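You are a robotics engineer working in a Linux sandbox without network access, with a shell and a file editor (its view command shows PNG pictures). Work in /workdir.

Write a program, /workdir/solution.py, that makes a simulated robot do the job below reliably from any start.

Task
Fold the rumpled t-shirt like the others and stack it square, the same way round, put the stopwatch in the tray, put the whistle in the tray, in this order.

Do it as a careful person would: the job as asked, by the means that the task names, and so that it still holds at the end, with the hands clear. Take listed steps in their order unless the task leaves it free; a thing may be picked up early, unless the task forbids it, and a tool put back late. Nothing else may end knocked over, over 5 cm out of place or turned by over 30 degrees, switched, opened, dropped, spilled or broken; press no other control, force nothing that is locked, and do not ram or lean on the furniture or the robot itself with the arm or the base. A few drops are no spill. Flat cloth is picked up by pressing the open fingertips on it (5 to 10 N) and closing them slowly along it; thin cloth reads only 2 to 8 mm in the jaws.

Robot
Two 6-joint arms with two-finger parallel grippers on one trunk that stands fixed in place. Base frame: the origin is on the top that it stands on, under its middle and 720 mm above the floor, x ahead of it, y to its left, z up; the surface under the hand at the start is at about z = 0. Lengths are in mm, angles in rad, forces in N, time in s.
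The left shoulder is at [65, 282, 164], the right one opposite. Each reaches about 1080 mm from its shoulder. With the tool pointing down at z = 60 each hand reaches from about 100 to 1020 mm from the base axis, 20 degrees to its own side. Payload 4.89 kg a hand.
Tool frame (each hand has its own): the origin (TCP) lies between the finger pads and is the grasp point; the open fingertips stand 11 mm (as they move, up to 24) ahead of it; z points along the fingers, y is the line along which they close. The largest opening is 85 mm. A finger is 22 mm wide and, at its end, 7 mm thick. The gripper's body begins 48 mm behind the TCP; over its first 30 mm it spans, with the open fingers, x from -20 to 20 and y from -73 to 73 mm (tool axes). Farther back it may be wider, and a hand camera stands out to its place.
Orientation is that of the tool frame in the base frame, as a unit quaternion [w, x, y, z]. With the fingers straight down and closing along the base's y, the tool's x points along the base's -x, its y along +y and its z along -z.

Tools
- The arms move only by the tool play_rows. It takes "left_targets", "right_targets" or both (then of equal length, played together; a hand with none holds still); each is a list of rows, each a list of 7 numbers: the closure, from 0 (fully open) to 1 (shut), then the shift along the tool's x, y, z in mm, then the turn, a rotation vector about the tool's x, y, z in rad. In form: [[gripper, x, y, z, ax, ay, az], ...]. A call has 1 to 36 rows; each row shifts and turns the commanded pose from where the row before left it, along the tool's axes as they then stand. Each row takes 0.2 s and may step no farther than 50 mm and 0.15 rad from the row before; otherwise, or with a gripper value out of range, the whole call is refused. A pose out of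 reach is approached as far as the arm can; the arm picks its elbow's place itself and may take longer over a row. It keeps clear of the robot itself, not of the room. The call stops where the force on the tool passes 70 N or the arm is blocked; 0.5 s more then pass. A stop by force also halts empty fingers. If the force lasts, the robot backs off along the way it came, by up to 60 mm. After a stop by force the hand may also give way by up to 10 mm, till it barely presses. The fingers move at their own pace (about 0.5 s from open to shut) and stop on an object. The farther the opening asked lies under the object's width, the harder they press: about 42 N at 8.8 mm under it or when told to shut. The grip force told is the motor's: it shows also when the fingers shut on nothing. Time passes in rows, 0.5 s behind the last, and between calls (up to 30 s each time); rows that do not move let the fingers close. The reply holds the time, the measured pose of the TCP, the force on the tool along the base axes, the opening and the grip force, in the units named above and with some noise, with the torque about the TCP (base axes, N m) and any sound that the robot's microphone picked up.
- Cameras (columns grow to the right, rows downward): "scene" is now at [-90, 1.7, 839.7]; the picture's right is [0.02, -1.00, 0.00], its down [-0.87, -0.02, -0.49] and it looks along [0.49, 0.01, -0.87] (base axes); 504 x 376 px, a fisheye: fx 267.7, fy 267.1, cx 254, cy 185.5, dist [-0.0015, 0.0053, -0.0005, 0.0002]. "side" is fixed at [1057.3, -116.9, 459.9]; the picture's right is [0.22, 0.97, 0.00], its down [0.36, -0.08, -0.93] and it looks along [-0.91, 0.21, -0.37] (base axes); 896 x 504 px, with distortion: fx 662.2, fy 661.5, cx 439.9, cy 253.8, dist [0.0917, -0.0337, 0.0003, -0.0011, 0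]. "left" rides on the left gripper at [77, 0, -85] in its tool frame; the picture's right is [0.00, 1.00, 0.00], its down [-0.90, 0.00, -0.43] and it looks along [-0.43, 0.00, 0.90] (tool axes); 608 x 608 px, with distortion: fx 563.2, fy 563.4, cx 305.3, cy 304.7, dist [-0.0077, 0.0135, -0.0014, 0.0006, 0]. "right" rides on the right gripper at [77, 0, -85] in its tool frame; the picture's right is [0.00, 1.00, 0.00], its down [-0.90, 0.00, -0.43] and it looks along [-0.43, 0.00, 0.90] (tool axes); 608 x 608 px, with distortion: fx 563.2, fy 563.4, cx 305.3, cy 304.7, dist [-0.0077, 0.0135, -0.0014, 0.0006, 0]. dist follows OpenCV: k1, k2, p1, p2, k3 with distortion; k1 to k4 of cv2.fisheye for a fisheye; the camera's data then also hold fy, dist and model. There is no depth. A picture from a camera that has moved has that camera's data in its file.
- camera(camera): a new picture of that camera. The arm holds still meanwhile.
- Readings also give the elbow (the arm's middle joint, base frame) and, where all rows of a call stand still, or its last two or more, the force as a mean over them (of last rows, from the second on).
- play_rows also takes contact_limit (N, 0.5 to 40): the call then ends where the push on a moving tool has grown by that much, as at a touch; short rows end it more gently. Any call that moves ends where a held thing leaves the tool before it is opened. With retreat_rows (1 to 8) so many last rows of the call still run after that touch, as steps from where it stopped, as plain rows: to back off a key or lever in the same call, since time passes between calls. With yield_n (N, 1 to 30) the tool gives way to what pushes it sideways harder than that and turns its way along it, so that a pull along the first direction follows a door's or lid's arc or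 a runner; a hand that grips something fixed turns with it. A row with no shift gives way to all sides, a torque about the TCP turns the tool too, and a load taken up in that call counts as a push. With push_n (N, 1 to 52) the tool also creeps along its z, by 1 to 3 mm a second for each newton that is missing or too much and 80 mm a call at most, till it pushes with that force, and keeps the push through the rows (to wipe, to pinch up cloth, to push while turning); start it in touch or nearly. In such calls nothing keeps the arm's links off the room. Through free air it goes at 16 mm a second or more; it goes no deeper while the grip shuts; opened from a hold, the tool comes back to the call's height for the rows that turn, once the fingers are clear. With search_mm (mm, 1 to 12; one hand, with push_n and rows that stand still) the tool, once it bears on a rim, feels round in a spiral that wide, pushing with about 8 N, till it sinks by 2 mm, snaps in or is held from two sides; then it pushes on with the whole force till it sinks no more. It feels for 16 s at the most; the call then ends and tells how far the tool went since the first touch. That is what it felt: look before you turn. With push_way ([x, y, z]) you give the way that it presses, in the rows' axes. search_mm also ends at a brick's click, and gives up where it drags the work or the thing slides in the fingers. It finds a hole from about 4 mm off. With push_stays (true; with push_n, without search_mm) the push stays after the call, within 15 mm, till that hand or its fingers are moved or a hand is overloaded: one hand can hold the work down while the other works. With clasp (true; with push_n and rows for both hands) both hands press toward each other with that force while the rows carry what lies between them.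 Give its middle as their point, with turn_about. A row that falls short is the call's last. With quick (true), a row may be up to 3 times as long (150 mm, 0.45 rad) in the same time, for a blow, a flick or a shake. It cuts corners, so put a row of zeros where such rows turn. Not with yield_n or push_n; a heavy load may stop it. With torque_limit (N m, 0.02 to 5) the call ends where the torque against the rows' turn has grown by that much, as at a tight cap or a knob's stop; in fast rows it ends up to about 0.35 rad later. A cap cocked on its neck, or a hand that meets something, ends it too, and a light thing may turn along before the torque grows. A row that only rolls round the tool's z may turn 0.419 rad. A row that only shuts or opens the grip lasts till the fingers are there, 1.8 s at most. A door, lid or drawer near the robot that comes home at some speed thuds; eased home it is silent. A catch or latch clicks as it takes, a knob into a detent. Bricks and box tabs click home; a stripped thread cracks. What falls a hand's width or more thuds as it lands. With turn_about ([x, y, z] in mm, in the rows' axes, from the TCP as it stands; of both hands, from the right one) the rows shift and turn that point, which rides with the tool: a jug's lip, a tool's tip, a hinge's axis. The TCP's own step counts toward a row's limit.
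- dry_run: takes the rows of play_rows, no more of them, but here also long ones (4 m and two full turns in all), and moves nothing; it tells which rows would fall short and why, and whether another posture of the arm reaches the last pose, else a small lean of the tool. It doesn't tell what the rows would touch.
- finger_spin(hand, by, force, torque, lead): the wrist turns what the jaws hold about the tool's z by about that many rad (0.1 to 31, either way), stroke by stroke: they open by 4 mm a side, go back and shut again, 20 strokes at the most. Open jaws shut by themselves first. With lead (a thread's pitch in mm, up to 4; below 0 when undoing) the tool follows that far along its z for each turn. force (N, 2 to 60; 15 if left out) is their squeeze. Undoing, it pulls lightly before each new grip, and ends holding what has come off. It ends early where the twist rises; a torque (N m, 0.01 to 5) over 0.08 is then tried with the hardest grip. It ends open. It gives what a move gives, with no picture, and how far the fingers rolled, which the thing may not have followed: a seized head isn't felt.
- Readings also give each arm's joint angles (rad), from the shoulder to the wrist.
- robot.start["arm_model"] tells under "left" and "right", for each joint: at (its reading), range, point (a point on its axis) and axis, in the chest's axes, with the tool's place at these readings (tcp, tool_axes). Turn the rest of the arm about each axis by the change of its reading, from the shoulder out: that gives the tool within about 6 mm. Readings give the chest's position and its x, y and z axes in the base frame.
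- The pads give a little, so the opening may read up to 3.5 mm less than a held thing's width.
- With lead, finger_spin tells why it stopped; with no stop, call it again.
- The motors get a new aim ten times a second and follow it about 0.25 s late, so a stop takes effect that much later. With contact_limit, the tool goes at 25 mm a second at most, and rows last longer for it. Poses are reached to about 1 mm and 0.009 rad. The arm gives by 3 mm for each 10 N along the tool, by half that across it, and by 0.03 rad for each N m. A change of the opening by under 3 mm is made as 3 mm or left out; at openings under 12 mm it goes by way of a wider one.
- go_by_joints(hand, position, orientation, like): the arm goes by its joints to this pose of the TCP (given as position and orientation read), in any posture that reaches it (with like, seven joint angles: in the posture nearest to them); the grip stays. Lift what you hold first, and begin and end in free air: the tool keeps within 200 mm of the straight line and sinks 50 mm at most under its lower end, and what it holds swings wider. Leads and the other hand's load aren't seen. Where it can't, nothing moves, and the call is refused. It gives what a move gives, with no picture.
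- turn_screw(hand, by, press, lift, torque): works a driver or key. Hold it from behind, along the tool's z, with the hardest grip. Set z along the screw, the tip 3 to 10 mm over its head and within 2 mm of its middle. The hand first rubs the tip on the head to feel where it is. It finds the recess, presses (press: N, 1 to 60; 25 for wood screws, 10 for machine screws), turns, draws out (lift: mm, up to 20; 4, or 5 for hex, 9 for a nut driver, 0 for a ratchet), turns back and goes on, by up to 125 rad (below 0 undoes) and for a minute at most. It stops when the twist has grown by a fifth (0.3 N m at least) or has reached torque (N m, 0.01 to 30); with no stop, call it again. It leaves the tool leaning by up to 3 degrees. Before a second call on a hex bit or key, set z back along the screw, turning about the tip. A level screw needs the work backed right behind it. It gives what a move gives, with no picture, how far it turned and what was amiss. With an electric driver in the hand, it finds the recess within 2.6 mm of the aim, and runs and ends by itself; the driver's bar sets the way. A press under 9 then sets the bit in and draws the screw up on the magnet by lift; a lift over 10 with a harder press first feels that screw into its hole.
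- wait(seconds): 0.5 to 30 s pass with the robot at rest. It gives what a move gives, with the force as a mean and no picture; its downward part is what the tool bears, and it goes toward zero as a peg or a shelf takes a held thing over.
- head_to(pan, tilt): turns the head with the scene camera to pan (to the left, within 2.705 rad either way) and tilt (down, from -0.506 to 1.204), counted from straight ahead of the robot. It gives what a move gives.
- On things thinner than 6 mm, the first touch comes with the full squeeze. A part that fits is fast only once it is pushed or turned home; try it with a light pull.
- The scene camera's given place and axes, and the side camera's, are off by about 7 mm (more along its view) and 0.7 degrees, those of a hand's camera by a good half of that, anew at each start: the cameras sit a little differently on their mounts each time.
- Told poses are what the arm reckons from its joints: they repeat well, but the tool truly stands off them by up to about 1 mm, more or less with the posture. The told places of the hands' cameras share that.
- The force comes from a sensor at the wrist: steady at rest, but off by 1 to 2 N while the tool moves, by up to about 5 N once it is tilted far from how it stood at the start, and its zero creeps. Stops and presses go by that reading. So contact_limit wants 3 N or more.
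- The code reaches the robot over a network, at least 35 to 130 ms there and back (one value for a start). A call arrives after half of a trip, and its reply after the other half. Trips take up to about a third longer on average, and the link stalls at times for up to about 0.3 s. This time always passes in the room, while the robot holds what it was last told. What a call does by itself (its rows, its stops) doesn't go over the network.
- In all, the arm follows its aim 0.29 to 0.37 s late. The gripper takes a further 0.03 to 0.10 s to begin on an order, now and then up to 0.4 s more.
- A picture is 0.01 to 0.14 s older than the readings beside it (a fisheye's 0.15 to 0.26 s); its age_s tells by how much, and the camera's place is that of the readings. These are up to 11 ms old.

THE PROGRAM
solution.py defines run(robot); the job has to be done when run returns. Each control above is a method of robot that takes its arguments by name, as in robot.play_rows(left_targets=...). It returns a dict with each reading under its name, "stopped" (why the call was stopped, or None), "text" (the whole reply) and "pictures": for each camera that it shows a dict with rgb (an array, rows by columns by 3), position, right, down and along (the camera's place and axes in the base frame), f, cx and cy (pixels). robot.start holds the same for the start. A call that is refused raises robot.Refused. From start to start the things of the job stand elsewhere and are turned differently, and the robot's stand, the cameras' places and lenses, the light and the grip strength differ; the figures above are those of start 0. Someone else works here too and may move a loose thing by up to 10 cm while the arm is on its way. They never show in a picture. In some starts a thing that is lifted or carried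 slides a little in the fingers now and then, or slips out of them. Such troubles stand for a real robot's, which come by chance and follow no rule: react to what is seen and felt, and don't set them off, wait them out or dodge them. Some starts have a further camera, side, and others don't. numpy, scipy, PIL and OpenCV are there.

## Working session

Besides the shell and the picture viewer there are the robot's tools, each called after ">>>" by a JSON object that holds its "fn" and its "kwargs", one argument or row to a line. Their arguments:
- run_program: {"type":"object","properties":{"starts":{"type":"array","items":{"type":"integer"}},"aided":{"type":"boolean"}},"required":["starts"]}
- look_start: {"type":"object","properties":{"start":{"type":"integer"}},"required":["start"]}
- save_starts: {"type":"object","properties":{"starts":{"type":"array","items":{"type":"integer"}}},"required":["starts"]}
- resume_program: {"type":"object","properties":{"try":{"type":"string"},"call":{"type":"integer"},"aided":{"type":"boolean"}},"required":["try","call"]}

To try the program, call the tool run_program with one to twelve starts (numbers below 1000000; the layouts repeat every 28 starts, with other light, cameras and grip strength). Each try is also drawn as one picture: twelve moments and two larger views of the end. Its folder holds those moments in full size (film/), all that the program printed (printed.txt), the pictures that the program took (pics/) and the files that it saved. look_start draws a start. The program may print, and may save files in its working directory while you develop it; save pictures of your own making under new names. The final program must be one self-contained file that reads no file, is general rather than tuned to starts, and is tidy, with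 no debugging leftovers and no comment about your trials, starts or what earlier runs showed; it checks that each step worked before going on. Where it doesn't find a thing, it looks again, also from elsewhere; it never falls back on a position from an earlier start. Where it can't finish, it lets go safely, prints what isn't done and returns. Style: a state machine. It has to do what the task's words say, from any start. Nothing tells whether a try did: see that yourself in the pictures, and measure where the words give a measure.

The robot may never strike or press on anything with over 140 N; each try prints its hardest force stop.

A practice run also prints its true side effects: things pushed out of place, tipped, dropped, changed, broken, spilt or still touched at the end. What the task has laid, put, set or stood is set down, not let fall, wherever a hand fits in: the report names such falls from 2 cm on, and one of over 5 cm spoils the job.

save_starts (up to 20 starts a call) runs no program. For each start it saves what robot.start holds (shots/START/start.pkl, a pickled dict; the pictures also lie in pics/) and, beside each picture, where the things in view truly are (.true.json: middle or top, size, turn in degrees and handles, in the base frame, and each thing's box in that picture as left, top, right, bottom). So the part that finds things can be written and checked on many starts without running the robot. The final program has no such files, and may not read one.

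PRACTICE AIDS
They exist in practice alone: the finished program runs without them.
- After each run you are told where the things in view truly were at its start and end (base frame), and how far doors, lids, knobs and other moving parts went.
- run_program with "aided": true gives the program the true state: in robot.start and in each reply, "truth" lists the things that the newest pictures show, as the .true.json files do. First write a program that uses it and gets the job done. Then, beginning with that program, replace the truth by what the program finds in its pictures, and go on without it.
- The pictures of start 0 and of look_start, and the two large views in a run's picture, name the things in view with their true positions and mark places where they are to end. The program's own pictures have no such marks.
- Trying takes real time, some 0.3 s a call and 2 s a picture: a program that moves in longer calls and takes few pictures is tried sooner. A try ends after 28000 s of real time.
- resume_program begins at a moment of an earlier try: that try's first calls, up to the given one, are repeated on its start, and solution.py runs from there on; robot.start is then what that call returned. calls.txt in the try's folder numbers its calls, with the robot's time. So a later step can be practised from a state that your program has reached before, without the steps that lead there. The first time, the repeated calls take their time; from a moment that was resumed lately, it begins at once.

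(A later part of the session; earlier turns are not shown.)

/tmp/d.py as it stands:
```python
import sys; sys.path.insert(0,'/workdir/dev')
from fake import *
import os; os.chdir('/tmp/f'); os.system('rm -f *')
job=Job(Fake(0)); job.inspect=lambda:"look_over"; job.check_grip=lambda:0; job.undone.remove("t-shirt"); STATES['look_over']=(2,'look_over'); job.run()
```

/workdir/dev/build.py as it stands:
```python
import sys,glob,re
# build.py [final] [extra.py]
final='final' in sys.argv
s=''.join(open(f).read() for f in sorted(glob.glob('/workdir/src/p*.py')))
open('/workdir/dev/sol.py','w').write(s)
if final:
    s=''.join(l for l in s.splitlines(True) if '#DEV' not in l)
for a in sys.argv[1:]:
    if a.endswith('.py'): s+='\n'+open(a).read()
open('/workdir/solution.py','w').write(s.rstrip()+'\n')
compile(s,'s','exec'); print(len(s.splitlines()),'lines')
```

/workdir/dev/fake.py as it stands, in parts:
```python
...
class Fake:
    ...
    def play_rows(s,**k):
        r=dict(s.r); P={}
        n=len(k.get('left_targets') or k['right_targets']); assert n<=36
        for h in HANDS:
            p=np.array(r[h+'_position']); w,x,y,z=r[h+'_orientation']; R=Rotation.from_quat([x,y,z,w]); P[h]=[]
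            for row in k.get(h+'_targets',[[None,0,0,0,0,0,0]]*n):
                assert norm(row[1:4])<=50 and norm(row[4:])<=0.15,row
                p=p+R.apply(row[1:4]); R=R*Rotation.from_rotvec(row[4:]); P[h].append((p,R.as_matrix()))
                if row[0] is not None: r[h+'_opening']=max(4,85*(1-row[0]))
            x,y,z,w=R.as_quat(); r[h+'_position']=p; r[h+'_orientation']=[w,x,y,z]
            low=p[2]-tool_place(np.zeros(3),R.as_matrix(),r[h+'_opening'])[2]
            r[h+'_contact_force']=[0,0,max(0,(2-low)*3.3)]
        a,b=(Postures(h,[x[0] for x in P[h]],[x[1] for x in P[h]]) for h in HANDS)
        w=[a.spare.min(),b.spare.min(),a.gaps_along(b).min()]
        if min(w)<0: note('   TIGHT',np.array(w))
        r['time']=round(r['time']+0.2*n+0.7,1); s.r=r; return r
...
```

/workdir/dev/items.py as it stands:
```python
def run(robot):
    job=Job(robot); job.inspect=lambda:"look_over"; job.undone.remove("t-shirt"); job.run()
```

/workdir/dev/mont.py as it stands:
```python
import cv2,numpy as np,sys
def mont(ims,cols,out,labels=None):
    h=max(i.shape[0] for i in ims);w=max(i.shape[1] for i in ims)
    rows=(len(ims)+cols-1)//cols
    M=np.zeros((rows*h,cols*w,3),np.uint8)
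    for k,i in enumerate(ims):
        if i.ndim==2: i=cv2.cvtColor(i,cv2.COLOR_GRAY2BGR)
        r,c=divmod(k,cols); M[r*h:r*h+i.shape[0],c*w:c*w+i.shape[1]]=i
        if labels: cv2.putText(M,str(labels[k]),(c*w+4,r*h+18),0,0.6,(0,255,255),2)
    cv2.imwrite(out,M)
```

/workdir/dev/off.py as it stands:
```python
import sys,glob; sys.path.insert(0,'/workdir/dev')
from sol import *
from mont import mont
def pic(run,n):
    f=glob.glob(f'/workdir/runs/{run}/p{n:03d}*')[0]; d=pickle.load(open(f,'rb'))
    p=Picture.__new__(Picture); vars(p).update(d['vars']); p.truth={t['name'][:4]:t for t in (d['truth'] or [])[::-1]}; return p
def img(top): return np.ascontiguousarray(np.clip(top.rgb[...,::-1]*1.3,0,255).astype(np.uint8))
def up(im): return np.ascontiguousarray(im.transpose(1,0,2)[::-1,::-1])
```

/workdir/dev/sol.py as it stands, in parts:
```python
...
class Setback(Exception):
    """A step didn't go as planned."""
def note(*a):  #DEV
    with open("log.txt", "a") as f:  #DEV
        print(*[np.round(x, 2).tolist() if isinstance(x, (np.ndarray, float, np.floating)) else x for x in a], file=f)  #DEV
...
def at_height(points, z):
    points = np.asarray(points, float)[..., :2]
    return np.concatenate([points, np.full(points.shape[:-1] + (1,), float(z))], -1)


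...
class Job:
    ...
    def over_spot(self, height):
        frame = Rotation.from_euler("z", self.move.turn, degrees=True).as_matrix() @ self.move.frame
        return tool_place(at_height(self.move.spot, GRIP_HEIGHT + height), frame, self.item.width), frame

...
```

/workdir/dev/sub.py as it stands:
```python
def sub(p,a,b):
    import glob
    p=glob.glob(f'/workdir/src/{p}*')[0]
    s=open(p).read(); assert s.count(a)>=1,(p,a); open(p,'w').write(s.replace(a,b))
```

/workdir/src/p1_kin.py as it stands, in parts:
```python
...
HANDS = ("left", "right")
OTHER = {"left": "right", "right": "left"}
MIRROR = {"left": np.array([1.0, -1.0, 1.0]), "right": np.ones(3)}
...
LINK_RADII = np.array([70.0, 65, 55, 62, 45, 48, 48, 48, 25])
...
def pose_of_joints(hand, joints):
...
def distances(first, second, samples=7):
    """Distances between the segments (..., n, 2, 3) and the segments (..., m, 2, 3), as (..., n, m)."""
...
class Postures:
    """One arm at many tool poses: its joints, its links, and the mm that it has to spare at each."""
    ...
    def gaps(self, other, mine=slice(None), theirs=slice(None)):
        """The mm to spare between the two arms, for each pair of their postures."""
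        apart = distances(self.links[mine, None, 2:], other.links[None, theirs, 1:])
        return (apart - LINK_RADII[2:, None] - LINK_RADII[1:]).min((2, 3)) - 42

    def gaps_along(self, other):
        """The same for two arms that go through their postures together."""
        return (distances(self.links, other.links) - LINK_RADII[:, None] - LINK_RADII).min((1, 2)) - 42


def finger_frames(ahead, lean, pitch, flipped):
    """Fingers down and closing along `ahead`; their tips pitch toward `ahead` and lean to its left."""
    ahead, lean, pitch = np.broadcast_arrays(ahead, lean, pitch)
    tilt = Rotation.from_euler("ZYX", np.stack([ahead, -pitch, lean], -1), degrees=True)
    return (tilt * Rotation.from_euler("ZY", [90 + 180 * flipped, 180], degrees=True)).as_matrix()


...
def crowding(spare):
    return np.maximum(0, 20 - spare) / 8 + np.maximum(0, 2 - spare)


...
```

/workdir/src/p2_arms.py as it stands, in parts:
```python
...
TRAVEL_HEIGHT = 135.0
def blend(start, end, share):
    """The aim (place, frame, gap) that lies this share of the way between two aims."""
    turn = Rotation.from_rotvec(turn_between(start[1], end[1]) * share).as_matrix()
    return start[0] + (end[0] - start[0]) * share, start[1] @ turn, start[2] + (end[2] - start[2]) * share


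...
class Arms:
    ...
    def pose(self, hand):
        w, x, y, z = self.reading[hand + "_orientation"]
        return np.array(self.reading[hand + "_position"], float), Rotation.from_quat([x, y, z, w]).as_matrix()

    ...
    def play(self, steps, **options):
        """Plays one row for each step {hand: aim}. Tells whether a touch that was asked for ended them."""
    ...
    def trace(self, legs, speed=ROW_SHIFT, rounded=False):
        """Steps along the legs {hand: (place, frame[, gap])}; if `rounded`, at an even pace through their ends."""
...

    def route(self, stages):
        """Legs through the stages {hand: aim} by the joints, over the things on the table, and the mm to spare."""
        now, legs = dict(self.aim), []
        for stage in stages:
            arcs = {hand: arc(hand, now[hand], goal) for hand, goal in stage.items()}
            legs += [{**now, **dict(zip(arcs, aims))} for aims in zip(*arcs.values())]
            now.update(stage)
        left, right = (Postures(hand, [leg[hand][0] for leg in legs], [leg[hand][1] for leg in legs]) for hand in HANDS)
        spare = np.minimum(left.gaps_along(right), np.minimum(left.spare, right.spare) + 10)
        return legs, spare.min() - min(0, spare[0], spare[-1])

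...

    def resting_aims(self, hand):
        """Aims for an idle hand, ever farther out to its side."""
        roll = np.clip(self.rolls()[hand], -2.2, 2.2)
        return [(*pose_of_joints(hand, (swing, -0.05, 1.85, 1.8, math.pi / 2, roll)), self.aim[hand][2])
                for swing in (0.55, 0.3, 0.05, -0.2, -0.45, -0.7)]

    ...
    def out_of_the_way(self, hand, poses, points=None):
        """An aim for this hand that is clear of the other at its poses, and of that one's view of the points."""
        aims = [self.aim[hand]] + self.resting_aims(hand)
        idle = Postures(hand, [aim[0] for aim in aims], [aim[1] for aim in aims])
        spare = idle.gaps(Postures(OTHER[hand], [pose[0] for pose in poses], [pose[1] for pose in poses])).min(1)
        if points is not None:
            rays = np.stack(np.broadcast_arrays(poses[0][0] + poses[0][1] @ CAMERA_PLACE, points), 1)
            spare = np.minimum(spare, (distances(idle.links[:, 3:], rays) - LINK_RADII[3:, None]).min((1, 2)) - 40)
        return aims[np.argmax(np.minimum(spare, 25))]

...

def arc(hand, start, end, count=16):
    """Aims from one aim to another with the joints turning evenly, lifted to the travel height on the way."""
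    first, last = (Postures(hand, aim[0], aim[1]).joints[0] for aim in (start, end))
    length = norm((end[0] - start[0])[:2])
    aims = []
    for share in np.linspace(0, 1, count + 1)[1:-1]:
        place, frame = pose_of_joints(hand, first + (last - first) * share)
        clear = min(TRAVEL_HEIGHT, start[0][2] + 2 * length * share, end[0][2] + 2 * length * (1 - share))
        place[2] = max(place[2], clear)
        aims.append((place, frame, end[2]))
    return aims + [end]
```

```bash
cd /workdir && PYTHONPATH=dev python3 - <<'E'
from sub import sub
s=open('src/p2_arms.py').read()
a=s[s.index('    def route('):s.index('    def resting_aims')]
sub('p2',a,'''    def courses(self, hand, goal):
        """Runs of aims, one for each row, that take a hand to a goal: the direct one first, then ever wider detours."""
        start, rest = self.aim[hand], self.resting_aims(hand)[-1]
        leaving, arriving = swung_out(hand, start), swung_out(hand, goal)
        for between in ([], [leaving, arriving], [rest], [leaving, rest, arriving]):
            stops = [start, *between, goal]
            legs = [{hand: (*aim[:2], goal[2])} for ends in zip(stops, stops[1:]) for aim in arc(hand, *ends)]
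            yield [start] + [step[hand] for step in self.trace(legs, rounded=True)]

    def travel(self, goals, alone=False):
        """Takes hands through free air to their goals {hand: aim}. Unless they go `alone`, the other may make way."""
        choices = [list(self.courses(hand, goals.get(hand, self.aim[hand]))) if hand in goals or not alone
                   else [[self.aim[hand]]] for hand in HANDS]
        routes = []
        for courses in sorted(itertools.product(*choices), key=lambda both: sum(map(len, both))):
            routes.append(interleave(*courses))
            if routes[-1][1] > -3:
                break
        steps, spare = max(routes, key=lambda route: route[1])
        if len(routes) > 1: note("  routes", np.round([r[1] for r in routes]), len(steps))  #DEV
        if spare < -25:
            raise Setback("no free way for the arms")
        self.play(steps)

''')
sub('p2','''def arc(hand''','''def interleave(left, right):
    """Steps that take both arms along their courses, each waiting where the other must pass, and the mm to spare."""
    first, second = (postures_at(hand, aims) for hand, aims in zip(HANDS, (left, right)))
    spare = np.minimum(np.minimum(first.gaps(second), second.gaps(first).T), np.minimum.outer(first.spare, second.spare) + 10)
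    totals = np.pad(1 + crowding(spare), (1, 0), constant_values=np.inf)
    totals[0, 0] = 0
    for i, j in np.ndindex(spare.shape):
        totals[i + 1, j + 1] += min(totals[i, j], totals[i, j + 1], totals[i + 1, j])
    path = [(len(left) - 1, len(right) - 1)]
    while path[0] != (0, 0):
        i, j = path[0]
        path.insert(0, min([(i - 1, j - 1), (i - 1, j), (i, j - 1)], key=lambda cell: totals[cell[0] + 1, cell[1] + 1]))
    least = min(spare[cell] for cell in path) - min(0, spare[0, 0], spare[-1, -1])
    return [{"left": left[i], "right": right[j]} for i, j in path[1:]], least


def postures_at(hand, aims):
    return Postures(hand, [aim[0] for aim in aims], [aim[1] for aim in aims])


def swung_out(hand, aim):
    joints = postures_at(hand, [aim]).joints[0]
    joints[0] -= np.clip(joints[0] + 0.35, 0, 0.45)
    place, frame = pose_of_joints(hand, joints)
    return at_height(place, max(place[2], TRAVEL_HEIGHT)), frame, aim[2]


def arc(hand''')
sub('p2','''        idle = Postures(hand, [aim[0] for aim in aims], [aim[1] for aim in aims])
        spare = idle.gaps(Postures(OTHER[hand], [pose[0] for pose in poses], [pose[1] for pose in poses])).min(1)
''','''        idle = postures_at(hand, aims)
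        spare = idle.gaps(postures_at(OTHER[hand], poses)).min(1)
''')
s=open('src/p1_kin.py').read()
sub('p1',s[s.index('\n    def gaps_along'):s.index('\n\ndef finger_frames')],'')
f=open('dev/fake.py').read().replace("a.gaps_along(b).min()","(distances(a.links,b.links)-LINK_RADII[:,None]-LINK_RADII).min()-42"); open('dev/fake.py','w').write(f)
E
python3 dev/build.py; time python3 dev/fake.py 0 12; grep -E "=====|TIGHT|SETBACK|routes" /tmp/f/log.txt; python3 /tmp/d.py;  grep -E "=====|TIGHT|SETBACK|routes" /tmp/f/log.txt; python3 dev/build.py dev/items.py
```

```text
1503 lines
===== 0
  routes [-27.0, -47.0, -30.0, -46.0, 16.0] 28
  routes [-21.0, 16.0] 19
===== 12
  routes [-14.0, 0.0] 16
   TIGHT [28.87, 157.27, -3.02]
Not done: the stopwatch isn't in the tray
Not done: the whistle isn't in the tray
  routes [-25.0, 0.0] 14
   TIGHT [137.72, 52.04, -6.71]
   TIGHT [185.48, 44.41, -2.22]
   TIGHT [185.48, 46.79, -32.09]
   TIGHT [197.4, 51.31, -30.84]
   TIGHT [185.48, 77.09, -7.33]
   TIGHT [185.48, 44.41, -2.22]
  routes [-62.0, 0.0] 12
1506 lines
real	0m36.747s
user	0m36.032s
sys	0m0.678s
```

```bash
cd /workdir && PYTHONPATH=dev python3 - <<'E'
from sub import sub
sub('p6','[self.over_spot(50)])','[blend((above, frame, 0), (*self.over_spot(z), 0), share)\n                                                    for share, z in ((0.3, 0), (0.6, 40), (1, 0), (1, 120))])')
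sub('p1','''def finger_frames(''','''def crossing(hand, places):
    """The cost of reaching over to the other arm's side."""
    return np.maximum(0, places[..., 1] * MIRROR[hand][1]) / 120


def finger_frames(''')
sub('p1','+ np.maximum(0, 125 - postures.places[:, 2])','+ np.maximum(0, 125 - postures.places[:, 2]) + crossing(hand, postures.places)')
sub('p5','costs = costs + crowding(there.spare - 15)','costs = costs + crowding(there.spare - 15) + crossing(hand, tips) / 2')
E
python3 dev/build.py dev/items.py;python3 /tmp/d.py;  grep -E "=====|TIGHT|SETBACK|routes|seen" /tmp/f/log.txt
```

```text
1512 lines
Not done: the stopwatch isn't in the tray
Not done: the whistle isn't in the tray
  routes [-25.0, 0.0] 14
   TIGHT [137.72, 52.04, -6.71]
  routes [-19.0, 0.0] 14
  seen [205.12, 55.16] 52.13 55.99 43.54 left 37.87 2.48
  seen [205.39, 55.37] 52.31 56.03 43.91 left 37.87 2.06
  seen [205.11, 55.18] 52.13 55.99 43.54 left 37.87 2.38
  seen [205.4, 55.34] 52.13 55.99 43.89 left 37.87 2.06
```

>>> {"fn": "run_program", "kwargs": {
  "starts": [0,2,3,5,9,12,17,23],
  "aided": true
}}

```text
start 0: the program ran to its end; ended at 61 s after 41 calls; force stops 0; side effects: none; picture: runs/016_start0/film.png
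truly, at the start (base frame, mm): rumpled team t-shirt middle [376.0, -319.0, 26.0], its own corners (two of the hem, then the upper outer ends) [[434.0, -306.0, 6.0], [400.0, -348.0, 2.0], [372.0, -285.0, 1.0], [353.0, -464.0, 7.0]], the middle of its top edge [330.0, -350.0, 2.0], 21% lying open; stopwatch middle [206.0, 53.0, 10.0], turned 140.0 degrees; match tray top [214.0, 258.0, 4.0], turned -89.0 degrees; whistle middle [421.0, 385.0, 9.0], turned -13.0 degrees; folded team t-shirt middle [493.0, 163.0, 31.0], turned 107.0 degrees; folded team t-shirt middle [484.0, 150.0, 10.0], turned 104.0 degrees; tray middle [214.0, 258.0, 15.0], turned -89.0 degrees
truly, at the end (base frame, mm): rumpled team t-shirt middle [376.0, -319.0, 26.0], its own corners (two of the hem, then the upper outer ends) [[434.0, -306.0, 6.0], [400.0, -348.0, 2.0], [372.0, -285.0, 1.0], [353.0, -464.0, 7.0]], the middle of its top edge [330.0, -350.0, 2.0], 21% lying open; stopwatch middle [216.0, 225.0, 14.0], turned -179.0 degrees; match tray top [214.0, 258.0, 4.0], turned -89.0 degrees; whistle middle [405.0, 381.0, 9.0], turned 1.0 degrees; folded team t-shirt middle [493.0, 163.0, 31.0], turned 107.0 degrees; folded team t-shirt middle [484.0, 150.0, 10.0], turned 104.0 degrees; tray middle [214.0, 258.0, 15.0], turned -89.0 degrees
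Setback in pick_up: the whistle isn't well in the hand

start 2: the program ran to its end; ended at 64 s after 48 calls; force stops 0; side effects: none; picture: runs/016_start2/film.png
truly, at the start (base frame, mm): rumpled team t-shirt middle [207.0, 187.0, 26.0], its own corners (two of the hem, then the upper outer ends) [[160.0, 150.0, 6.0], [173.0, 202.0, 2.0], [225.0, 157.0, 1.0], [166.0, 327.0, 7.0]], the middle of its top edge [235.0, 234.0, 2.0], 20% lying open; stopwatch middle [253.0, -133.0, 10.0], turned -4.0 degrees; match tray top [304.0, -290.0, 4.0], turned -92.0 degrees; whistle middle [301.0, -439.0, 9.0], turned -87.0 degrees; leaflet middle [727.0, 50.0, 133.0], turned 90.0 degrees
truly, at the end (base frame, mm): rumpled team t-shirt middle [207.0, 187.0, 26.0], its own corners (two of the hem, then the upper outer ends) [[160.0, 150.0, 6.0], [173.0, 202.0, 2.0], [225.0, 157.0, 1.0], [166.0, 327.0, 7.0]], the middle of its top edge [235.0, 234.0, 2.0], 20% lying open; stopwatch middle [308.0, -253.0, 14.0], turned -2.0 degrees; match tray top [304.0, -290.0, 4.0], turned -92.0 degrees; whistle middle [303.0, -338.0, 13.0], turned -92.0 degrees; tray middle [304.0, -290.0, 15.0], turned -92.0 degrees; leaflet middle [727.0, 50.0, 133.0], turned 90.0 degrees

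start 3: the program ran to its end; ended at 139 s after 85 calls; force stops 0; side effects: none; picture: runs/016_start3/film.png
truly, at the start (base frame, mm): rumpled team t-shirt middle [352.0, -155.0, 26.0], its own corners (two of the hem, then the upper outer ends) [[405.0, -128.0, 6.0], [382.0, -177.0, 2.0], [339.0, -123.0, 1.0], [365.0, -301.0, 7.0]], the middle of its top edge [315.0, -197.0, 2.0], 21% lying open; stopwatch middle [95.0, 99.0, 10.0], turned 172.0 degrees; match tray top [246.0, 340.0, 4.0], turned 88.0 degrees; whistle middle [397.0, 486.0, 9.0], turned -125.0 degrees; folded team t-shirt middle [526.0, 261.0, 31.0], turned 93.0 degrees; folded team t-shirt middle [517.0, 256.0, 10.0], turned 90.0 degrees
truly, at the end (base frame, mm): rumpled team t-shirt middle [352.0, -155.0, 26.0], its own corners (two of the hem, then the upper outer ends) [[405.0, -128.0, 6.0], [382.0, -177.0, 2.0], [339.0, -123.0, 1.0], [365.0, -301.0, 7.0]], the middle of its top edge [315.0, -197.0, 2.0], 21% lying open; stopwatch middle [263.0, 310.0, 14.0], turned -3.0 degrees; match tray top [251.0, 338.0, 4.0], turned 89.0 degrees; whistle middle [397.0, 486.0, 9.0], turned -125.0 degrees; folded team t-shirt middle [526.0, 261.0, 31.0], turned 93.0 degrees; folded team t-shirt middle [517.0, 256.0, 10.0], turned 90.0 degrees; tray middle [251.0, 338.0, 15.0], turned 89.0 degrees
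Setback in pick_up: an arm fell short
Setback in pick_up: an arm fell short
Setback in pick_up: an arm fell short
Setback in pick_up: an arm fell short
Setback in pick_up: an arm fell short
Setback in pick_up: an arm fell short
Setback in pick_up: an arm fell short
Setback in pick_up: an arm fell short
Setback in pick_up: an arm fell short
Setback in pick_up: an arm fell short
Setback in pick_up: an arm fell short
Setback in set_down: an arm fell short
Not done: the whistle isn't in the tray

start 5: the program ran to its end; ended at 396 s after 261 calls; force stops 0; side effects: none; picture: runs/016_start5/film.png
truly, at the start (base frame, mm): rumpled team t-shirt middle [355.0, -300.0, 26.0], its own corners (two of the hem, then the upper outer ends) [[404.0, -267.0, 6.0], [388.0, -318.0, 2.0], [338.0, -269.0, 1.0], [385.0, -443.0, 7.0]], the middle of its top edge [323.0, -346.0, 2.0], 20% lying open; stopwatch middle [248.0, 47.0, 10.0], turned 105.0 degrees; match tray top [208.0, 265.0, 4.0], turned 180.0 degrees; whistle middle [189.0, 383.0, 9.0], turned 165.0 degrees; folded team t-shirt middle [527.0, 107.0, 31.0], turned 88.0 degrees; folded team t-shirt middle [518.0, 106.0, 10.0], turned 85.0 degrees
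truly, at the end (base frame, mm): rumpled team t-shirt middle [355.0, -300.0, 26.0], its own corners (two of the hem, then the upper outer ends) [[404.0, -267.0, 6.0], [388.0, -318.0, 2.0], [338.0, -269.0, 1.0], [385.0, -443.0, 7.0]], the middle of its top edge [323.0, -346.0, 2.0], 20% lying open; stopwatch middle [242.0, 262.0, 14.0], turned 90.0 degrees; match tray top [208.0, 265.0, 4.0], turned 180.0 degrees; whistle middle [189.0, 383.0, 9.0], turned 165.0 degrees; folded team t-shirt middle [527.0, 107.0, 31.0], turned 88.0 degrees; folded team t-shirt middle [518.0, 106.0, 10.0], turned 85.0 degrees; tray middle [208.0, 265.0, 15.0], turned 180.0 degrees
Setback in pick_up: the whistle doesn't keep still
Setback in look_over: an arm fell short
Setback in pick_up: an arm fell short
Setback in pick_up: an arm fell short
Setback in pick_up: an arm fell short
Setback in pick_up: an arm fell short
Setback in pick_up: an arm fell short
Setback in pick_up: an arm fell short
Setback in pick_up: an arm fell short
Setback in pick_up: an arm fell short
Setback in pick_up: an arm fell short
Setback in pick_up: an arm fell short
Not done: the whistle isn't in the tray

start 9: the program ran to its end; ended at 70 s after 48 calls; force stops 0; side effects: none; picture: runs/016_start9/film.png
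truly, at the start (base frame, mm): rumpled team t-shirt middle [301.0, -282.0, 26.0], its own corners (two of the hem, then the upper outer ends) [[353.0, -252.0, 6.0], [333.0, -302.0, 2.0], [288.0, -250.0, 1.0], [321.0, -426.0, 7.0]], the middle of its top edge [266.0, -325.0, 2.0], 21% lying open; stopwatch middle [194.0, 0.0, 10.0], turned 68.0 degrees; match tray top [202.0, 258.0, 4.0], turned -33.0 degrees; whistle middle [346.0, 315.0, 9.0], turned -71.0 degrees; folded team t-shirt middle [495.0, 110.0, 31.0], turned 77.0 degrees; folded team t-shirt middle [485.0, 112.0, 10.0], turned 74.0 degrees; tray middle [202.0, 258.0, 15.0], turned -33.0 degrees
truly, at the end (base frame, mm): rumpled team t-shirt middle [301.0, -282.0, 26.0], its own corners (two of the hem, then the upper outer ends) [[353.0, -252.0, 6.0], [333.0, -302.0, 2.0], [288.0, -250.0, 1.0], [321.0, -426.0, 7.0]], the middle of its top edge [266.0, -325.0, 2.0], 21% lying open; stopwatch middle [227.0, 238.0, 14.0], turned 57.0 degrees; match tray top [202.0, 258.0, 4.0], turned -33.0 degrees; whistle middle [334.0, 315.0, 9.0], turned -64.0 degrees; folded team t-shirt middle [495.0, 110.0, 31.0], turned 77.0 degrees; folded team t-shirt middle [485.0, 112.0, 10.0], turned 74.0 degrees; tray middle [202.0, 258.0, 15.0], turned -33.0 degrees
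Setback in pick_up: the whistle isn't well in the hand

start 12: the program ran to its end; ended at 62 s after 44 calls; force stops 0; side effects: none; picture: runs/016_start12/film.png
truly, at the start (base frame, mm): rumpled team t-shirt middle [354.0, -302.0, 26.0], its own corners (two of the hem, then the upper outer ends) [[409.0, -279.0, 6.0], [383.0, -326.0, 2.0], [345.0, -269.0, 1.0], [355.0, -448.0, 7.0]], the middle of its top edge [314.0, -340.0, 2.0], 20% lying open; stopwatch middle [235.0, -83.0, 10.0], turned 60.0 degrees; match tray top [235.0, 335.0, 4.0], turned 76.0 degrees; whistle middle [399.0, 381.0, 9.0], turned 39.0 degrees; folded team t-shirt middle [504.0, 125.0, 31.0], turned 98.0 degrees; folded team t-shirt middle [492.0, 114.0, 10.0], turned 96.0 degrees; tray middle [235.0, 335.0, 15.0], turned 76.0 degrees
truly, at the end (base frame, mm): rumpled team t-shirt middle [354.0, -302.0, 26.0], its own corners (two of the hem, then the upper outer ends) [[409.0, -279.0, 6.0], [383.0, -326.0, 2.0], [345.0, -269.0, 1.0], [355.0, -448.0, 7.0]], the middle of its top edge [314.0, -340.0, 2.0], 20% lying open; stopwatch middle [227.0, 311.0, 14.0], turned -14.0 degrees; match tray top [235.0, 335.0, 4.0], turned 76.0 degrees; whistle middle [243.0, 381.0, 13.0], turned 71.0 degrees; folded team t-shirt middle [504.0, 125.0, 31.0], turned 98.0 degrees; folded team t-shirt middle [492.0, 114.0, 10.0], turned 96.0 degrees; tray middle [235.0, 335.0, 15.0], turned 76.0 degrees

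start 17: the program ran to its end; ended at 70 s after 48 calls; force stops 0; side effects: none; picture: runs/016_start17/film.png
truly, at the start (base frame, mm): rumpled team t-shirt middle [432.0, -275.0, 26.0], its own corners (two of the hem, then the upper outer ends) [[492.0, -272.0, 6.0], [451.0, -307.0, 2.0], [435.0, -240.0, 1.0], [383.0, -412.0, 7.0]], the middle of its top edge [381.0, -297.0, 2.0], 20% lying open; stopwatch middle [245.0, -32.0, 10.0], turned -50.0 degrees; match tray top [211.0, 249.0, 4.0], turned -159.0 degrees; whistle middle [385.0, 265.0, 9.0], turned -175.0 degrees; folded team t-shirt middle [488.0, 81.0, 31.0], turned 98.0 degrees; folded team t-shirt middle [477.0, 70.0, 10.0], turned 95.0 degrees
truly, at the end (base frame, mm): rumpled team t-shirt middle [432.0, -275.0, 26.0], its own corners (two of the hem, then the upper outer ends) [[492.0, -272.0, 6.0], [451.0, -307.0, 2.0], [435.0, -240.0, 1.0], [383.0, -412.0, 7.0]], the middle of its top edge [381.0, -297.0, 2.0], 20% lying open; stopwatch middle [186.0, 237.0, 14.0], turned -69.0 degrees; match tray top [211.0, 249.0, 4.0], turned -159.0 degrees; whistle middle [246.0, 267.0, 13.0], turned 175.0 degrees; folded team t-shirt middle [488.0, 81.0, 31.0], turned 98.0 degrees; folded team t-shirt middle [477.0, 70.0, 10.0], turned 95.0 degrees; tray middle [211.0, 249.0, 15.0], turned -159.0 degrees

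start 23: the program ran to its end; ended at 568 s after 369 calls; force stops 0; side effects: none; picture: runs/016_start23/film.png
truly, at the start (base frame, mm): rumpled team t-shirt middle [384.0, -223.0, 26.0], its own corners (two of the hem, then the upper outer ends) [[444.0, -215.0, 6.0], [406.0, -254.0, 2.0], [384.0, -188.0, 1.0], [348.0, -365.0, 7.0]], the middle of its top edge [336.0, -250.0, 2.0], 20% lying open; stopwatch middle [239.0, 52.0, 10.0], turned -110.0 degrees; match tray top [214.0, 295.0, 4.0], turned -121.0 degrees; whistle middle [417.0, 308.0, 9.0], turned 25.0 degrees; folded team t-shirt middle [497.0, 53.0, 31.0], turned 109.0 degrees; folded team t-shirt middle [488.0, 41.0, 10.0], turned 107.0 degrees
truly, at the end (base frame, mm): rumpled team t-shirt middle [384.0, -223.0, 26.0], its own corners (two of the hem, then the upper outer ends) [[444.0, -215.0, 6.0], [406.0, -254.0, 2.0], [384.0, -188.0, 1.0], [348.0, -365.0, 7.0]], the middle of its top edge [336.0, -250.0, 2.0], 20% lying open; stopwatch middle [198.0, 279.0, 14.0], turned -31.0 degrees; match tray top [214.0, 295.0, 4.0], turned -121.0 degrees; whistle middle [417.0, 308.0, 9.0], turned 25.0 degrees; folded team t-shirt middle [497.0, 53.0, 31.0], turned 109.0 degrees; folded team t-shirt middle [488.0, 41.0, 10.0], turned 107.0 degrees; tray middle [214.0, 295.0, 15.0], turned -121.0 degrees
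Setback in look_over: the stopwatch wasn't found
Setback in look_over: the stopwatch wasn't found
Setback in look_over: the stopwatch wasn't found
Setback in look_over: the stopwatch wasn't found
Setback in look_over: the stopwatch wasn't found
Setback in look_over: the stopwatch wasn't found
Setback in look_over: the stopwatch wasn't found
Setback in look_over: the stopwatch wasn't found
Setback in look_over: the stopwatch wasn't found
Setback in look_over: the stopwatch wasn't found
Setback in look_over: the stopwatch wasn't found
Setback in look_over: the stopwatch wasn't found
Setback in look_over: the stopwatch wasn't found
Setback in look_over: the stopwatch wasn't found
Setback in look_over: the stopwatch wasn't found
Not done: the stopwatch isn't in the tray
Not done: the whistle isn't in the tray
```

```bash
cd /workdir; for d in runs/016*; do echo; echo $d; grep -E "SETBACK|TROUBLE|routes|seen|found [stw]|mismatch|touched|inside \[" $d/log.txt | tr '\n' ';' | cut -c1-1500; done
```

```text
runs/016_start0
  routes [-25.0, 0.0] 14;  found tray [215.98, 258.9] 90.58 162.86 118.35;  inside [71.83, 38.41];  routes [-19.0, 0.0] 14;  found stopwatch [209.01, 55.17] 50.19 60.41 46.45;  seen [207.56, 54.04] 50.19 60.67 46.58 left 40.38 2.3;  seen [207.21, 53.92] 50.19 61.31 46.71 left 40.38 1.88;  tray mismatch 0.0;  TROUBLE stopped in row 1 (left hand): the force on the tool changed by as much as was asked; the commanded pose now lies on the row's line, as far along as the tool got;  touched True 4.04;  found tray [214.83, 257.37] 90.51 162.7 118.38;  inside [-31.49, -1.87];  found whistle [424.5, 388.0] 180.0 48.0 23.0;  seen [423.0, 389.0] 180.0 48.0 23.0 left -89.49 7.38;  seen [423.5, 389.0] 180.0 48.0 23.0 left -89.49 7.15;SETBACK the whistle isn't well in the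 hand;  TROUBLE stopped in row 1 (left hand): the force on the tool changed by as much as was asked; the commanded pose now lies on the row's line, as far along as the tool got;  found tray [214.46, 257.37] 90.92 162.61 118.18;  inside [-32.02, -0.85] [72.3, 41.88];

runs/016_start12
  found tray [233.28, 334.29] 75.72 162.5 118.14;  found stopwatch [235.3, -84.69] 150.52 59.48 46.27;  seen [238.74, -84.95] 149.04 61.02 48.33 right -74.81 5.72;  seen [240.39, -86.26] 151.39 62.45 45.29 right -73.32 5.1;  tray mismatch 0.0;  TROUBLE stopped in row 1 (right hand): the force on the tool changed by as much as was asked; the commanded pose now lies on the row's line, as far along as the tool got;  touched True 4.44;  found tray [229.87, 334.55] 75.58 162.9 124.5;  inside [-28.03, -1.57];  found whistle [397.25, 380.25] 45.0 46.96 22.92;  routes [-55.0, 0.0] 21;  seen [396.0, 379.0] 45.0 52.62 22.21 right 30.58 10.66;  seen [395.01, 376.11] 38.66 54.88 22.4 right 30.58 10.53;  tray mismatch 0.0;  TROUBLE stopped in row 1 (right hand): the force on the tool changed by as much as was asked; the commanded pose now lies on the row's line, as far along as the tool got;  touched True 3.95;  routes [-17.0, 10.0] 13;  found tray [229.48, 334.54] 75.72 162.65 125.73;  inside [-28.01, -2.13] [48.14, -0.38];

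runs/016_start17
  routes [-17.0, 0.0] 12;  found tray [211.71, 248.87] 21.12 161.27 117.28;  routes [-17.0, 0.0] 17;  found stopwatch [243.71, -32.16] 39.81 59.77 45.81;  seen [243.32, -33.89] 39.47 64.75 46.32 right -18.68 3.8;  seen [243.09, -33.98] 38.66 65.81 45.51 right -18.35 3.53;  tray mismatch 0.0;  TROUBLE stopped in row 1 (right hand): the force on the tool changed by as much as was asked; the commanded pose now lies on the row's line, as far along as the tool got;  touched True 4.64;  routes [-33.0, 3.0] 14;  found tray [211.17, 247.48] 20.56 153.74 115.12;  inside [-29.86, -0.07];  found whistle [384.45, 265.12] 6.34 43.18 21.54;  seen [389.91, 261.25] 31.61 43.98 21.57 left 14.22 3.6;  seen [387.94, 260.76] 31.61 50.85 21.9 left -11.05 3.08;  seen [389.84, 262.96] 26.57 51.98 21.12 left -11.05 2.26;  tray mismatch 0.02;  TROUBLE stopped in row 1 (left hand): the force on the tool changed by as much as was asked; the commanded pose now lies on the row's line, as far along as the tool got;  touched True 4.45;  found tray [212.25, 247.26] 20.56 154.09 116.64;  inside [-30.08, 0.53] [35.76, 4.59];

runs/016_start2
  found tray [306.8, -290.23] 88.21 166.36 120.25;  found stopwatch [255.85, -134.69] 86.19 61.6 47.36;  seen [255.22, -138.48] 86.63 62.66 46.92 right 2.02 0.97;  seen [254.98, -137.73] 86.73 65.89 47.55 right 1.58 0.91;  tray mismatch 0.0;  TROUBLE stopped in row 1 (right hand): the force on the tool changed by as much as was asked; the commanded pose now lies on the row's line, as far along as the tool got;  touched True 4.04;  found tray [306.81, -290.07] 88.24 166.23 120.17;  inside [36.46, -3.38];  found whistle [303.04, -442.18] 93.58 47.91 24.02;  routes [-23.0, 8.0] 20;  seen [300.85, -434.43] 93.01 51.61 22.13 left -5.34 9.43;  seen [300.49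, -432.07] 92.73 52.75 22.02 left -4.78 9.02;  tray mismatch 0.0;  TROUBLE stopped in row 1 (left hand): the force on the tool changed by as much as was asked; the commanded pose now lies on the row's line, as far along as the tool got;  touched True 6.75;  found tray [304.73, -292.75] 88.28 166.31 120.25;  inside [36.31, -3.49] [-50.79, -1.6];

runs/016_start23
  found tray [209.97, 300.23] 58.76 157.96 122.16;  found stopwatch [235.96, 49.51] 160.82 59.81 46.34;  seen [235.14, 57.41] 160.2 59.52 43.9 right 77.94 5.04;  seen [233.62, 58.6] 160.02 60.72 43.03 right 78.56 5.05;  tray mismatch 0.0;  TROUBLE stopped in row 1 (right hand): the force on the tool changed by as much as was asked; the commanded pose now lies on the row's line, as far along as the tool got;  touched True 3.44;  found tray [209.73, 301.69] 58.7 157.68 122.1;SETBACK the stopwatch wasn't found;  found tray [211.34, 301.82] 58.57 157.91 123.26;SETBACK the stopwatch wasn't found;  found tray [211.62, 301.75] 58.54 158.31 122.14;SETBACK the stopwatch wasn't found;  found tray [211.68, 301.52] 58.5 157.99 122.29;SETBACK the stopwatch wasn't found;  found tray [212.53, 301.22] 58.52 158.24 120.89;SETBACK the stopwatch wasn't found;  found tray [212.6, 301.16] 58.74 157.76 121.16;SETBACK the stopwatch wasn't found;  found tray [211.2, 302.1] 58.67 158.1 124.49;SETBACK the stopwatch wasn't found;  found tray [211.88, 301.54] 58.57 158.15 122.59;SETBACK the stopwatch wasn't found;  found tray [211.39, 301.82] 58.57 158.05 123.11;SETBACK the stopwatch wasn't found;  found tray [212.49, 301.23] 58.54 157.98 120.29;SETBACK the stopwatch wasn't found;  found tray [212.26, 301.61] 58.67 158.14 121.52;SETBACK the stopwatch wasn't found;  found tray [211.85, 302.0] 58.6 158.02 123.05;SETBACK the stopwatch wasn't found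;  found tray [211.45, 301.99] 58.57 158.34 123.4;SETBACK th

runs/016_start3
  found tray [244.44, 342.39] 88.18 162.38 118.78;  found stopwatch [93.24, 102.23] 82.15 61.87 46.98;  routes [-82.0, 0.0] 17;  TROUBLE an arm fell short;SETBACK an arm fell short;  routes [-13.0, 0.0] 13;  found tray [244.66, 342.26] 88.21 162.3 119.19;  found stopwatch [93.76, 103.37] 81.87 61.1 46.4;  TROUBLE an arm fell short;SETBACK an arm fell short;  found tray [244.66, 342.52] 88.26 162.71 119.19;  found stopwatch [93.76, 103.37] 81.87 61.25 46.54;  TROUBLE an arm fell short;SETBACK an arm fell short;  found tray [244.6, 342.35] 88.21 162.58 119.19;  found stopwatch [93.37, 103.24] 82.09 61.23 46.87;  TROUBLE an arm fell short;SETBACK an arm fell short;  found tray [244.63, 342.31] 88.24 162.52 118.97;  found stopwatch [93.98, 103.51] 81.87 61.1 46.54;  TROUBLE an arm fell short;SETBACK an arm fell short;  found tray [244.84, 342.19] 88.3 162.27 119.12;  found stopwatch [93.53, 103.36] 81.87 61.39 46.82;  TROUBLE an arm fell short;SETBACK an arm fell short;  found tray [244.65, 342.28] 88.15 162.63 119.39;  found stopwatch [93.5, 103.15] 81.87 61.1 46.82;  TROUBLE an arm fell short;SETBACK an arm fell short;  found tray [242.17, 342.35] 88.15 162.43 123.97;  found stopwatch [93.7, 103.05] 81.87 61.67 46.4;  TROUBLE an arm fell short;SETBACK an arm fell short;  found tray [244.67, 342.22] 88.26 162.59 119.34;  found stopwatch [93.73, 103.26] 81.87 61.39 46.54;  TROUBLE an arm fell short;SETBACK an arm fell short;  found tray [244.7, 342.68] 88.18 162.76 118.94;  found

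runs/016_start5
  found tray [214.24, 261.52] 180.0 161.0 114.0;  found stopwatch [251.24, 43.19] 14.74 57.4 44.06;  seen [251.89, 52.15] 14.47 57.53 43.82 left -14.74 4.13;  seen [250.09, 52.52] 14.74 56.23 43.04 left -14.47 3.44;  tray mismatch 0.03;  TROUBLE stopped in row 1 (left hand): the force on the tool changed by as much as was asked; the commanded pose now lies on the row's line, as far along as the tool got;  touched True 4.46;  found tray [214.29, 265.45] 179.36 158.02 113.34;  inside [-36.74, 2.04];  routes [-15.0, 0.0] 13;  found whistle [185.0, 381.5] 180.0 48.0 24.0;  seen [186.18, 371.81] 11.98 50.68 30.41 right -0.64 10.35;  routes [-10.0, 0.0] 9;  seen [150.18, 289.81] 180.0 53.0 39.0 right -12.62 10.73;  seen [185.18, 377.31] 180.0 51.0 28.0 right -0.64 6.62;  seen [185.6, 373.19] 11.31 50.03 28.06 right -0.64 9.71;  routes [-9.0, 0.0] 9;  seen [150.6, 290.69] -0.0 53.0 36.0 right -11.95 10.77;  seen [184.6, 377.69] 180.0 51.0 27.0 right -0.64 6.63;  seen [185.64, 373.0] 11.31 51.01 27.48 right -0.64 9.75;SETBACK the whistle doesn't keep still;  TROUBLE an arm fell short;SETBACK an arm fell short;  found tray [214.0, 259.5] 180.0 159.0 114.0;  inside [-37.0, 2.5];  found whistle [184.56, 377.39] 11.31 49.05 24.34;  seen [148.56, 294.39] 180.0 53.0 29.0 right -11.31 11.55;  routes [-4.0, 0.0] 11;  TROUBLE an arm fell short;SETBACK an arm fell short;  found tray [214.11, 262.17] 179.37 158.81 114.08;  inside [-38.4, 2.66];  routes [-4.0, 12.0] 13;  found whistle [184.44, 3

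runs/016_start9
  routes [-85.0, -1.0] 14;  found tray [200.94, 254.18] 147.26 164.07 119.13;  routes [-35.0, -68.0, -1.0] 19;  found stopwatch [193.14, 4.06] 158.2 58.94 45.75;  seen [196.73, 3.53] 158.2 59.31 45.38 left -10.93 2.68;  seen [196.44, 3.04] 158.2 59.12 44.82 left -10.93 2.16;  tray mismatch 0.0;  TROUBLE stopped in row 1 (left hand): the force on the tool changed by as much as was asked; the commanded pose now lies on the row's line, as far along as the tool got;  touched True 4.54;  found tray [197.06, 256.75] 147.45 164.06 118.35;  inside [-34.04, 4.08];  found whistle [347.35, 320.23] 116.57 47.06 22.91;  seen [343.95, 310.53] 116.57 59.14 22.91 left 30.88 6.65;  seen [343.95, 310.53] 116.57 60.03 22.47 left 30.88 5.93;  seen [344.37, 309.11] 113.96 64.87 22.93 left 30.88 5.94;SETBACK the whistle isn't well in the hand;  TROUBLE stopped in row 1 (left hand): the force on the tool changed by as much as was asked; the commanded pose now lies on the row's line, as far along as the tool got;  found tray [197.34, 258.89] 147.26 164.25 118.58;  inside [-34.22, 3.97] [67.79, -45.87];
```

```bash
cd /workdir && grep -h "short by" runs/016_start3/log.txt | cut -c1-420 | sed -n '1p;12p'; grep -h "short by" runs/016_start5/log.txt | cut -c1-420 | sed -n '1,3p'; grep -B4 "isn't well" runs/016_start{0,9}/log.txt | cut -c1-200; python3 - <<'E'
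import sys; sys.path.insert(0,'dev')
from off import *
L=[(0,5),(0,10),(0,11),(0,12),(0,14),(0,16),(23,12),(23,14),(5,14),(5,15),(5,16),(9,17),(3,8),(17,17),(12,16)]
ims=[]
for s,n in L:
    im=cv2.resize(pic(f'016_start{s}',n).rgb[...,::-1],(360,360),interpolation=cv2.INTER_AREA); cv2.putText(im,f'{s} {n}',(3,14),0,.5,(0,255,255)); ims.append(im)
mont(ims,5,'v/a.png')
E
```

```text
  rows 17 t 16.5 | l [461.0, 156.0, 258.0] [0.5, -0.4, -0.2] 85.1 | r [122.0, 164.0, 152.0] [0.2, 1.4, -1.0] 85.1 right hand out of reach, approached as far as the arm can: row 17 (row 17: the arm would meet the other arm; short by 21.0 mm and 0.052 rad)
  rows 15 t 109.7 | l [461.0, 156.0, 258.0] [-0.7, 0.0, -0.4] 85.1 | r [115.0, 160.0, 151.0] [-0.5, 0.9, -1.0] 85.1 right hand out of reach, approached as far as the arm can: row 15 (row 15: the arm would meet the other arm; short by 14.0 mm and 0.035 rad)
  rows 13 t 77.7 | l [460.0, 156.0, 257.0] [0.0, -0.4, 0.1] 85.2 | r [177.0, 341.0, 145.0] [1.1, 1.0, 1.1] 85.2 right hand out of reach, approached as far as the arm can: row 13 (row 13: the arm would meet the other arm; short by 13.0 mm and 0.0 rad)
  rows 12 t 81.2 | l [512.0, 264.0, 257.0] [-0.5, -0.1, -0.8] 85.2 | r [252.0, 378.0, 156.0] [0.9, 0.8, 1.2] 85.2 right hand out of reach, approached as far as the arm can: row 12 (row 12: the arm would meet the other arm; short by 3.0 mm and 0.07 rad)
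  rows 9 t 84.0 | l [516.0, 275.0, 257.0] [-0.1, -0.5, 0.3] 85.2 | r [221.0, 376.0, 82.0] [0.6, 0.3, 1.6] 85.2 left hand out of reach, approached as far as the arm can: row 9 (row 9: the arm would meet the other arm; short by 12.0 mm and 0.017 rad)
runs/016_start0/log.txt-  seen [423.5, 389.0] 180.0 48.0 23.0 left -89.49 7.15
runs/016_start0/log.txt-  rows 2 t 46.3 | l [446.0, 389.0, 54.0] [-0.1, -0.7, 0.2] 46.4
runs/016_start0/log.txt-  rows 1 t 48.2 | l [434.0, 389.0, 28.0] [-0.1, -0.7, 0.1] 46.4
runs/016_start0/log.txt-  rows 2 t 49.8 | l [434.0, 389.0, 28.0] [0.2, -0.7, 1.3] 7.0
runs/016_start0/log.txt:SETBACK the whistle isn't well in the hand
--
runs/016_start9/log.txt-  seen [344.37, 309.11] 113.96 64.87 22.93 left 30.88 5.94
runs/016_start9/log.txt-  rows 2 t 56.4 | l [354.0, 289.0, 54.0] [-1.7, -0.4, 2.2] 46.0
runs/016_start9/log.txt-  rows 1 t 58.3 | l [349.0, 300.0, 29.0] [-1.6, -0.4, 1.7] 46.0
runs/016_start9/log.txt-  rows 2 t 59.8 | l [349.0, 300.0, 29.0] [-1.7, -0.7, 1.7] 7.2
runs/016_start9/log.txt:SETBACK the whistle isn't well in the hand
```

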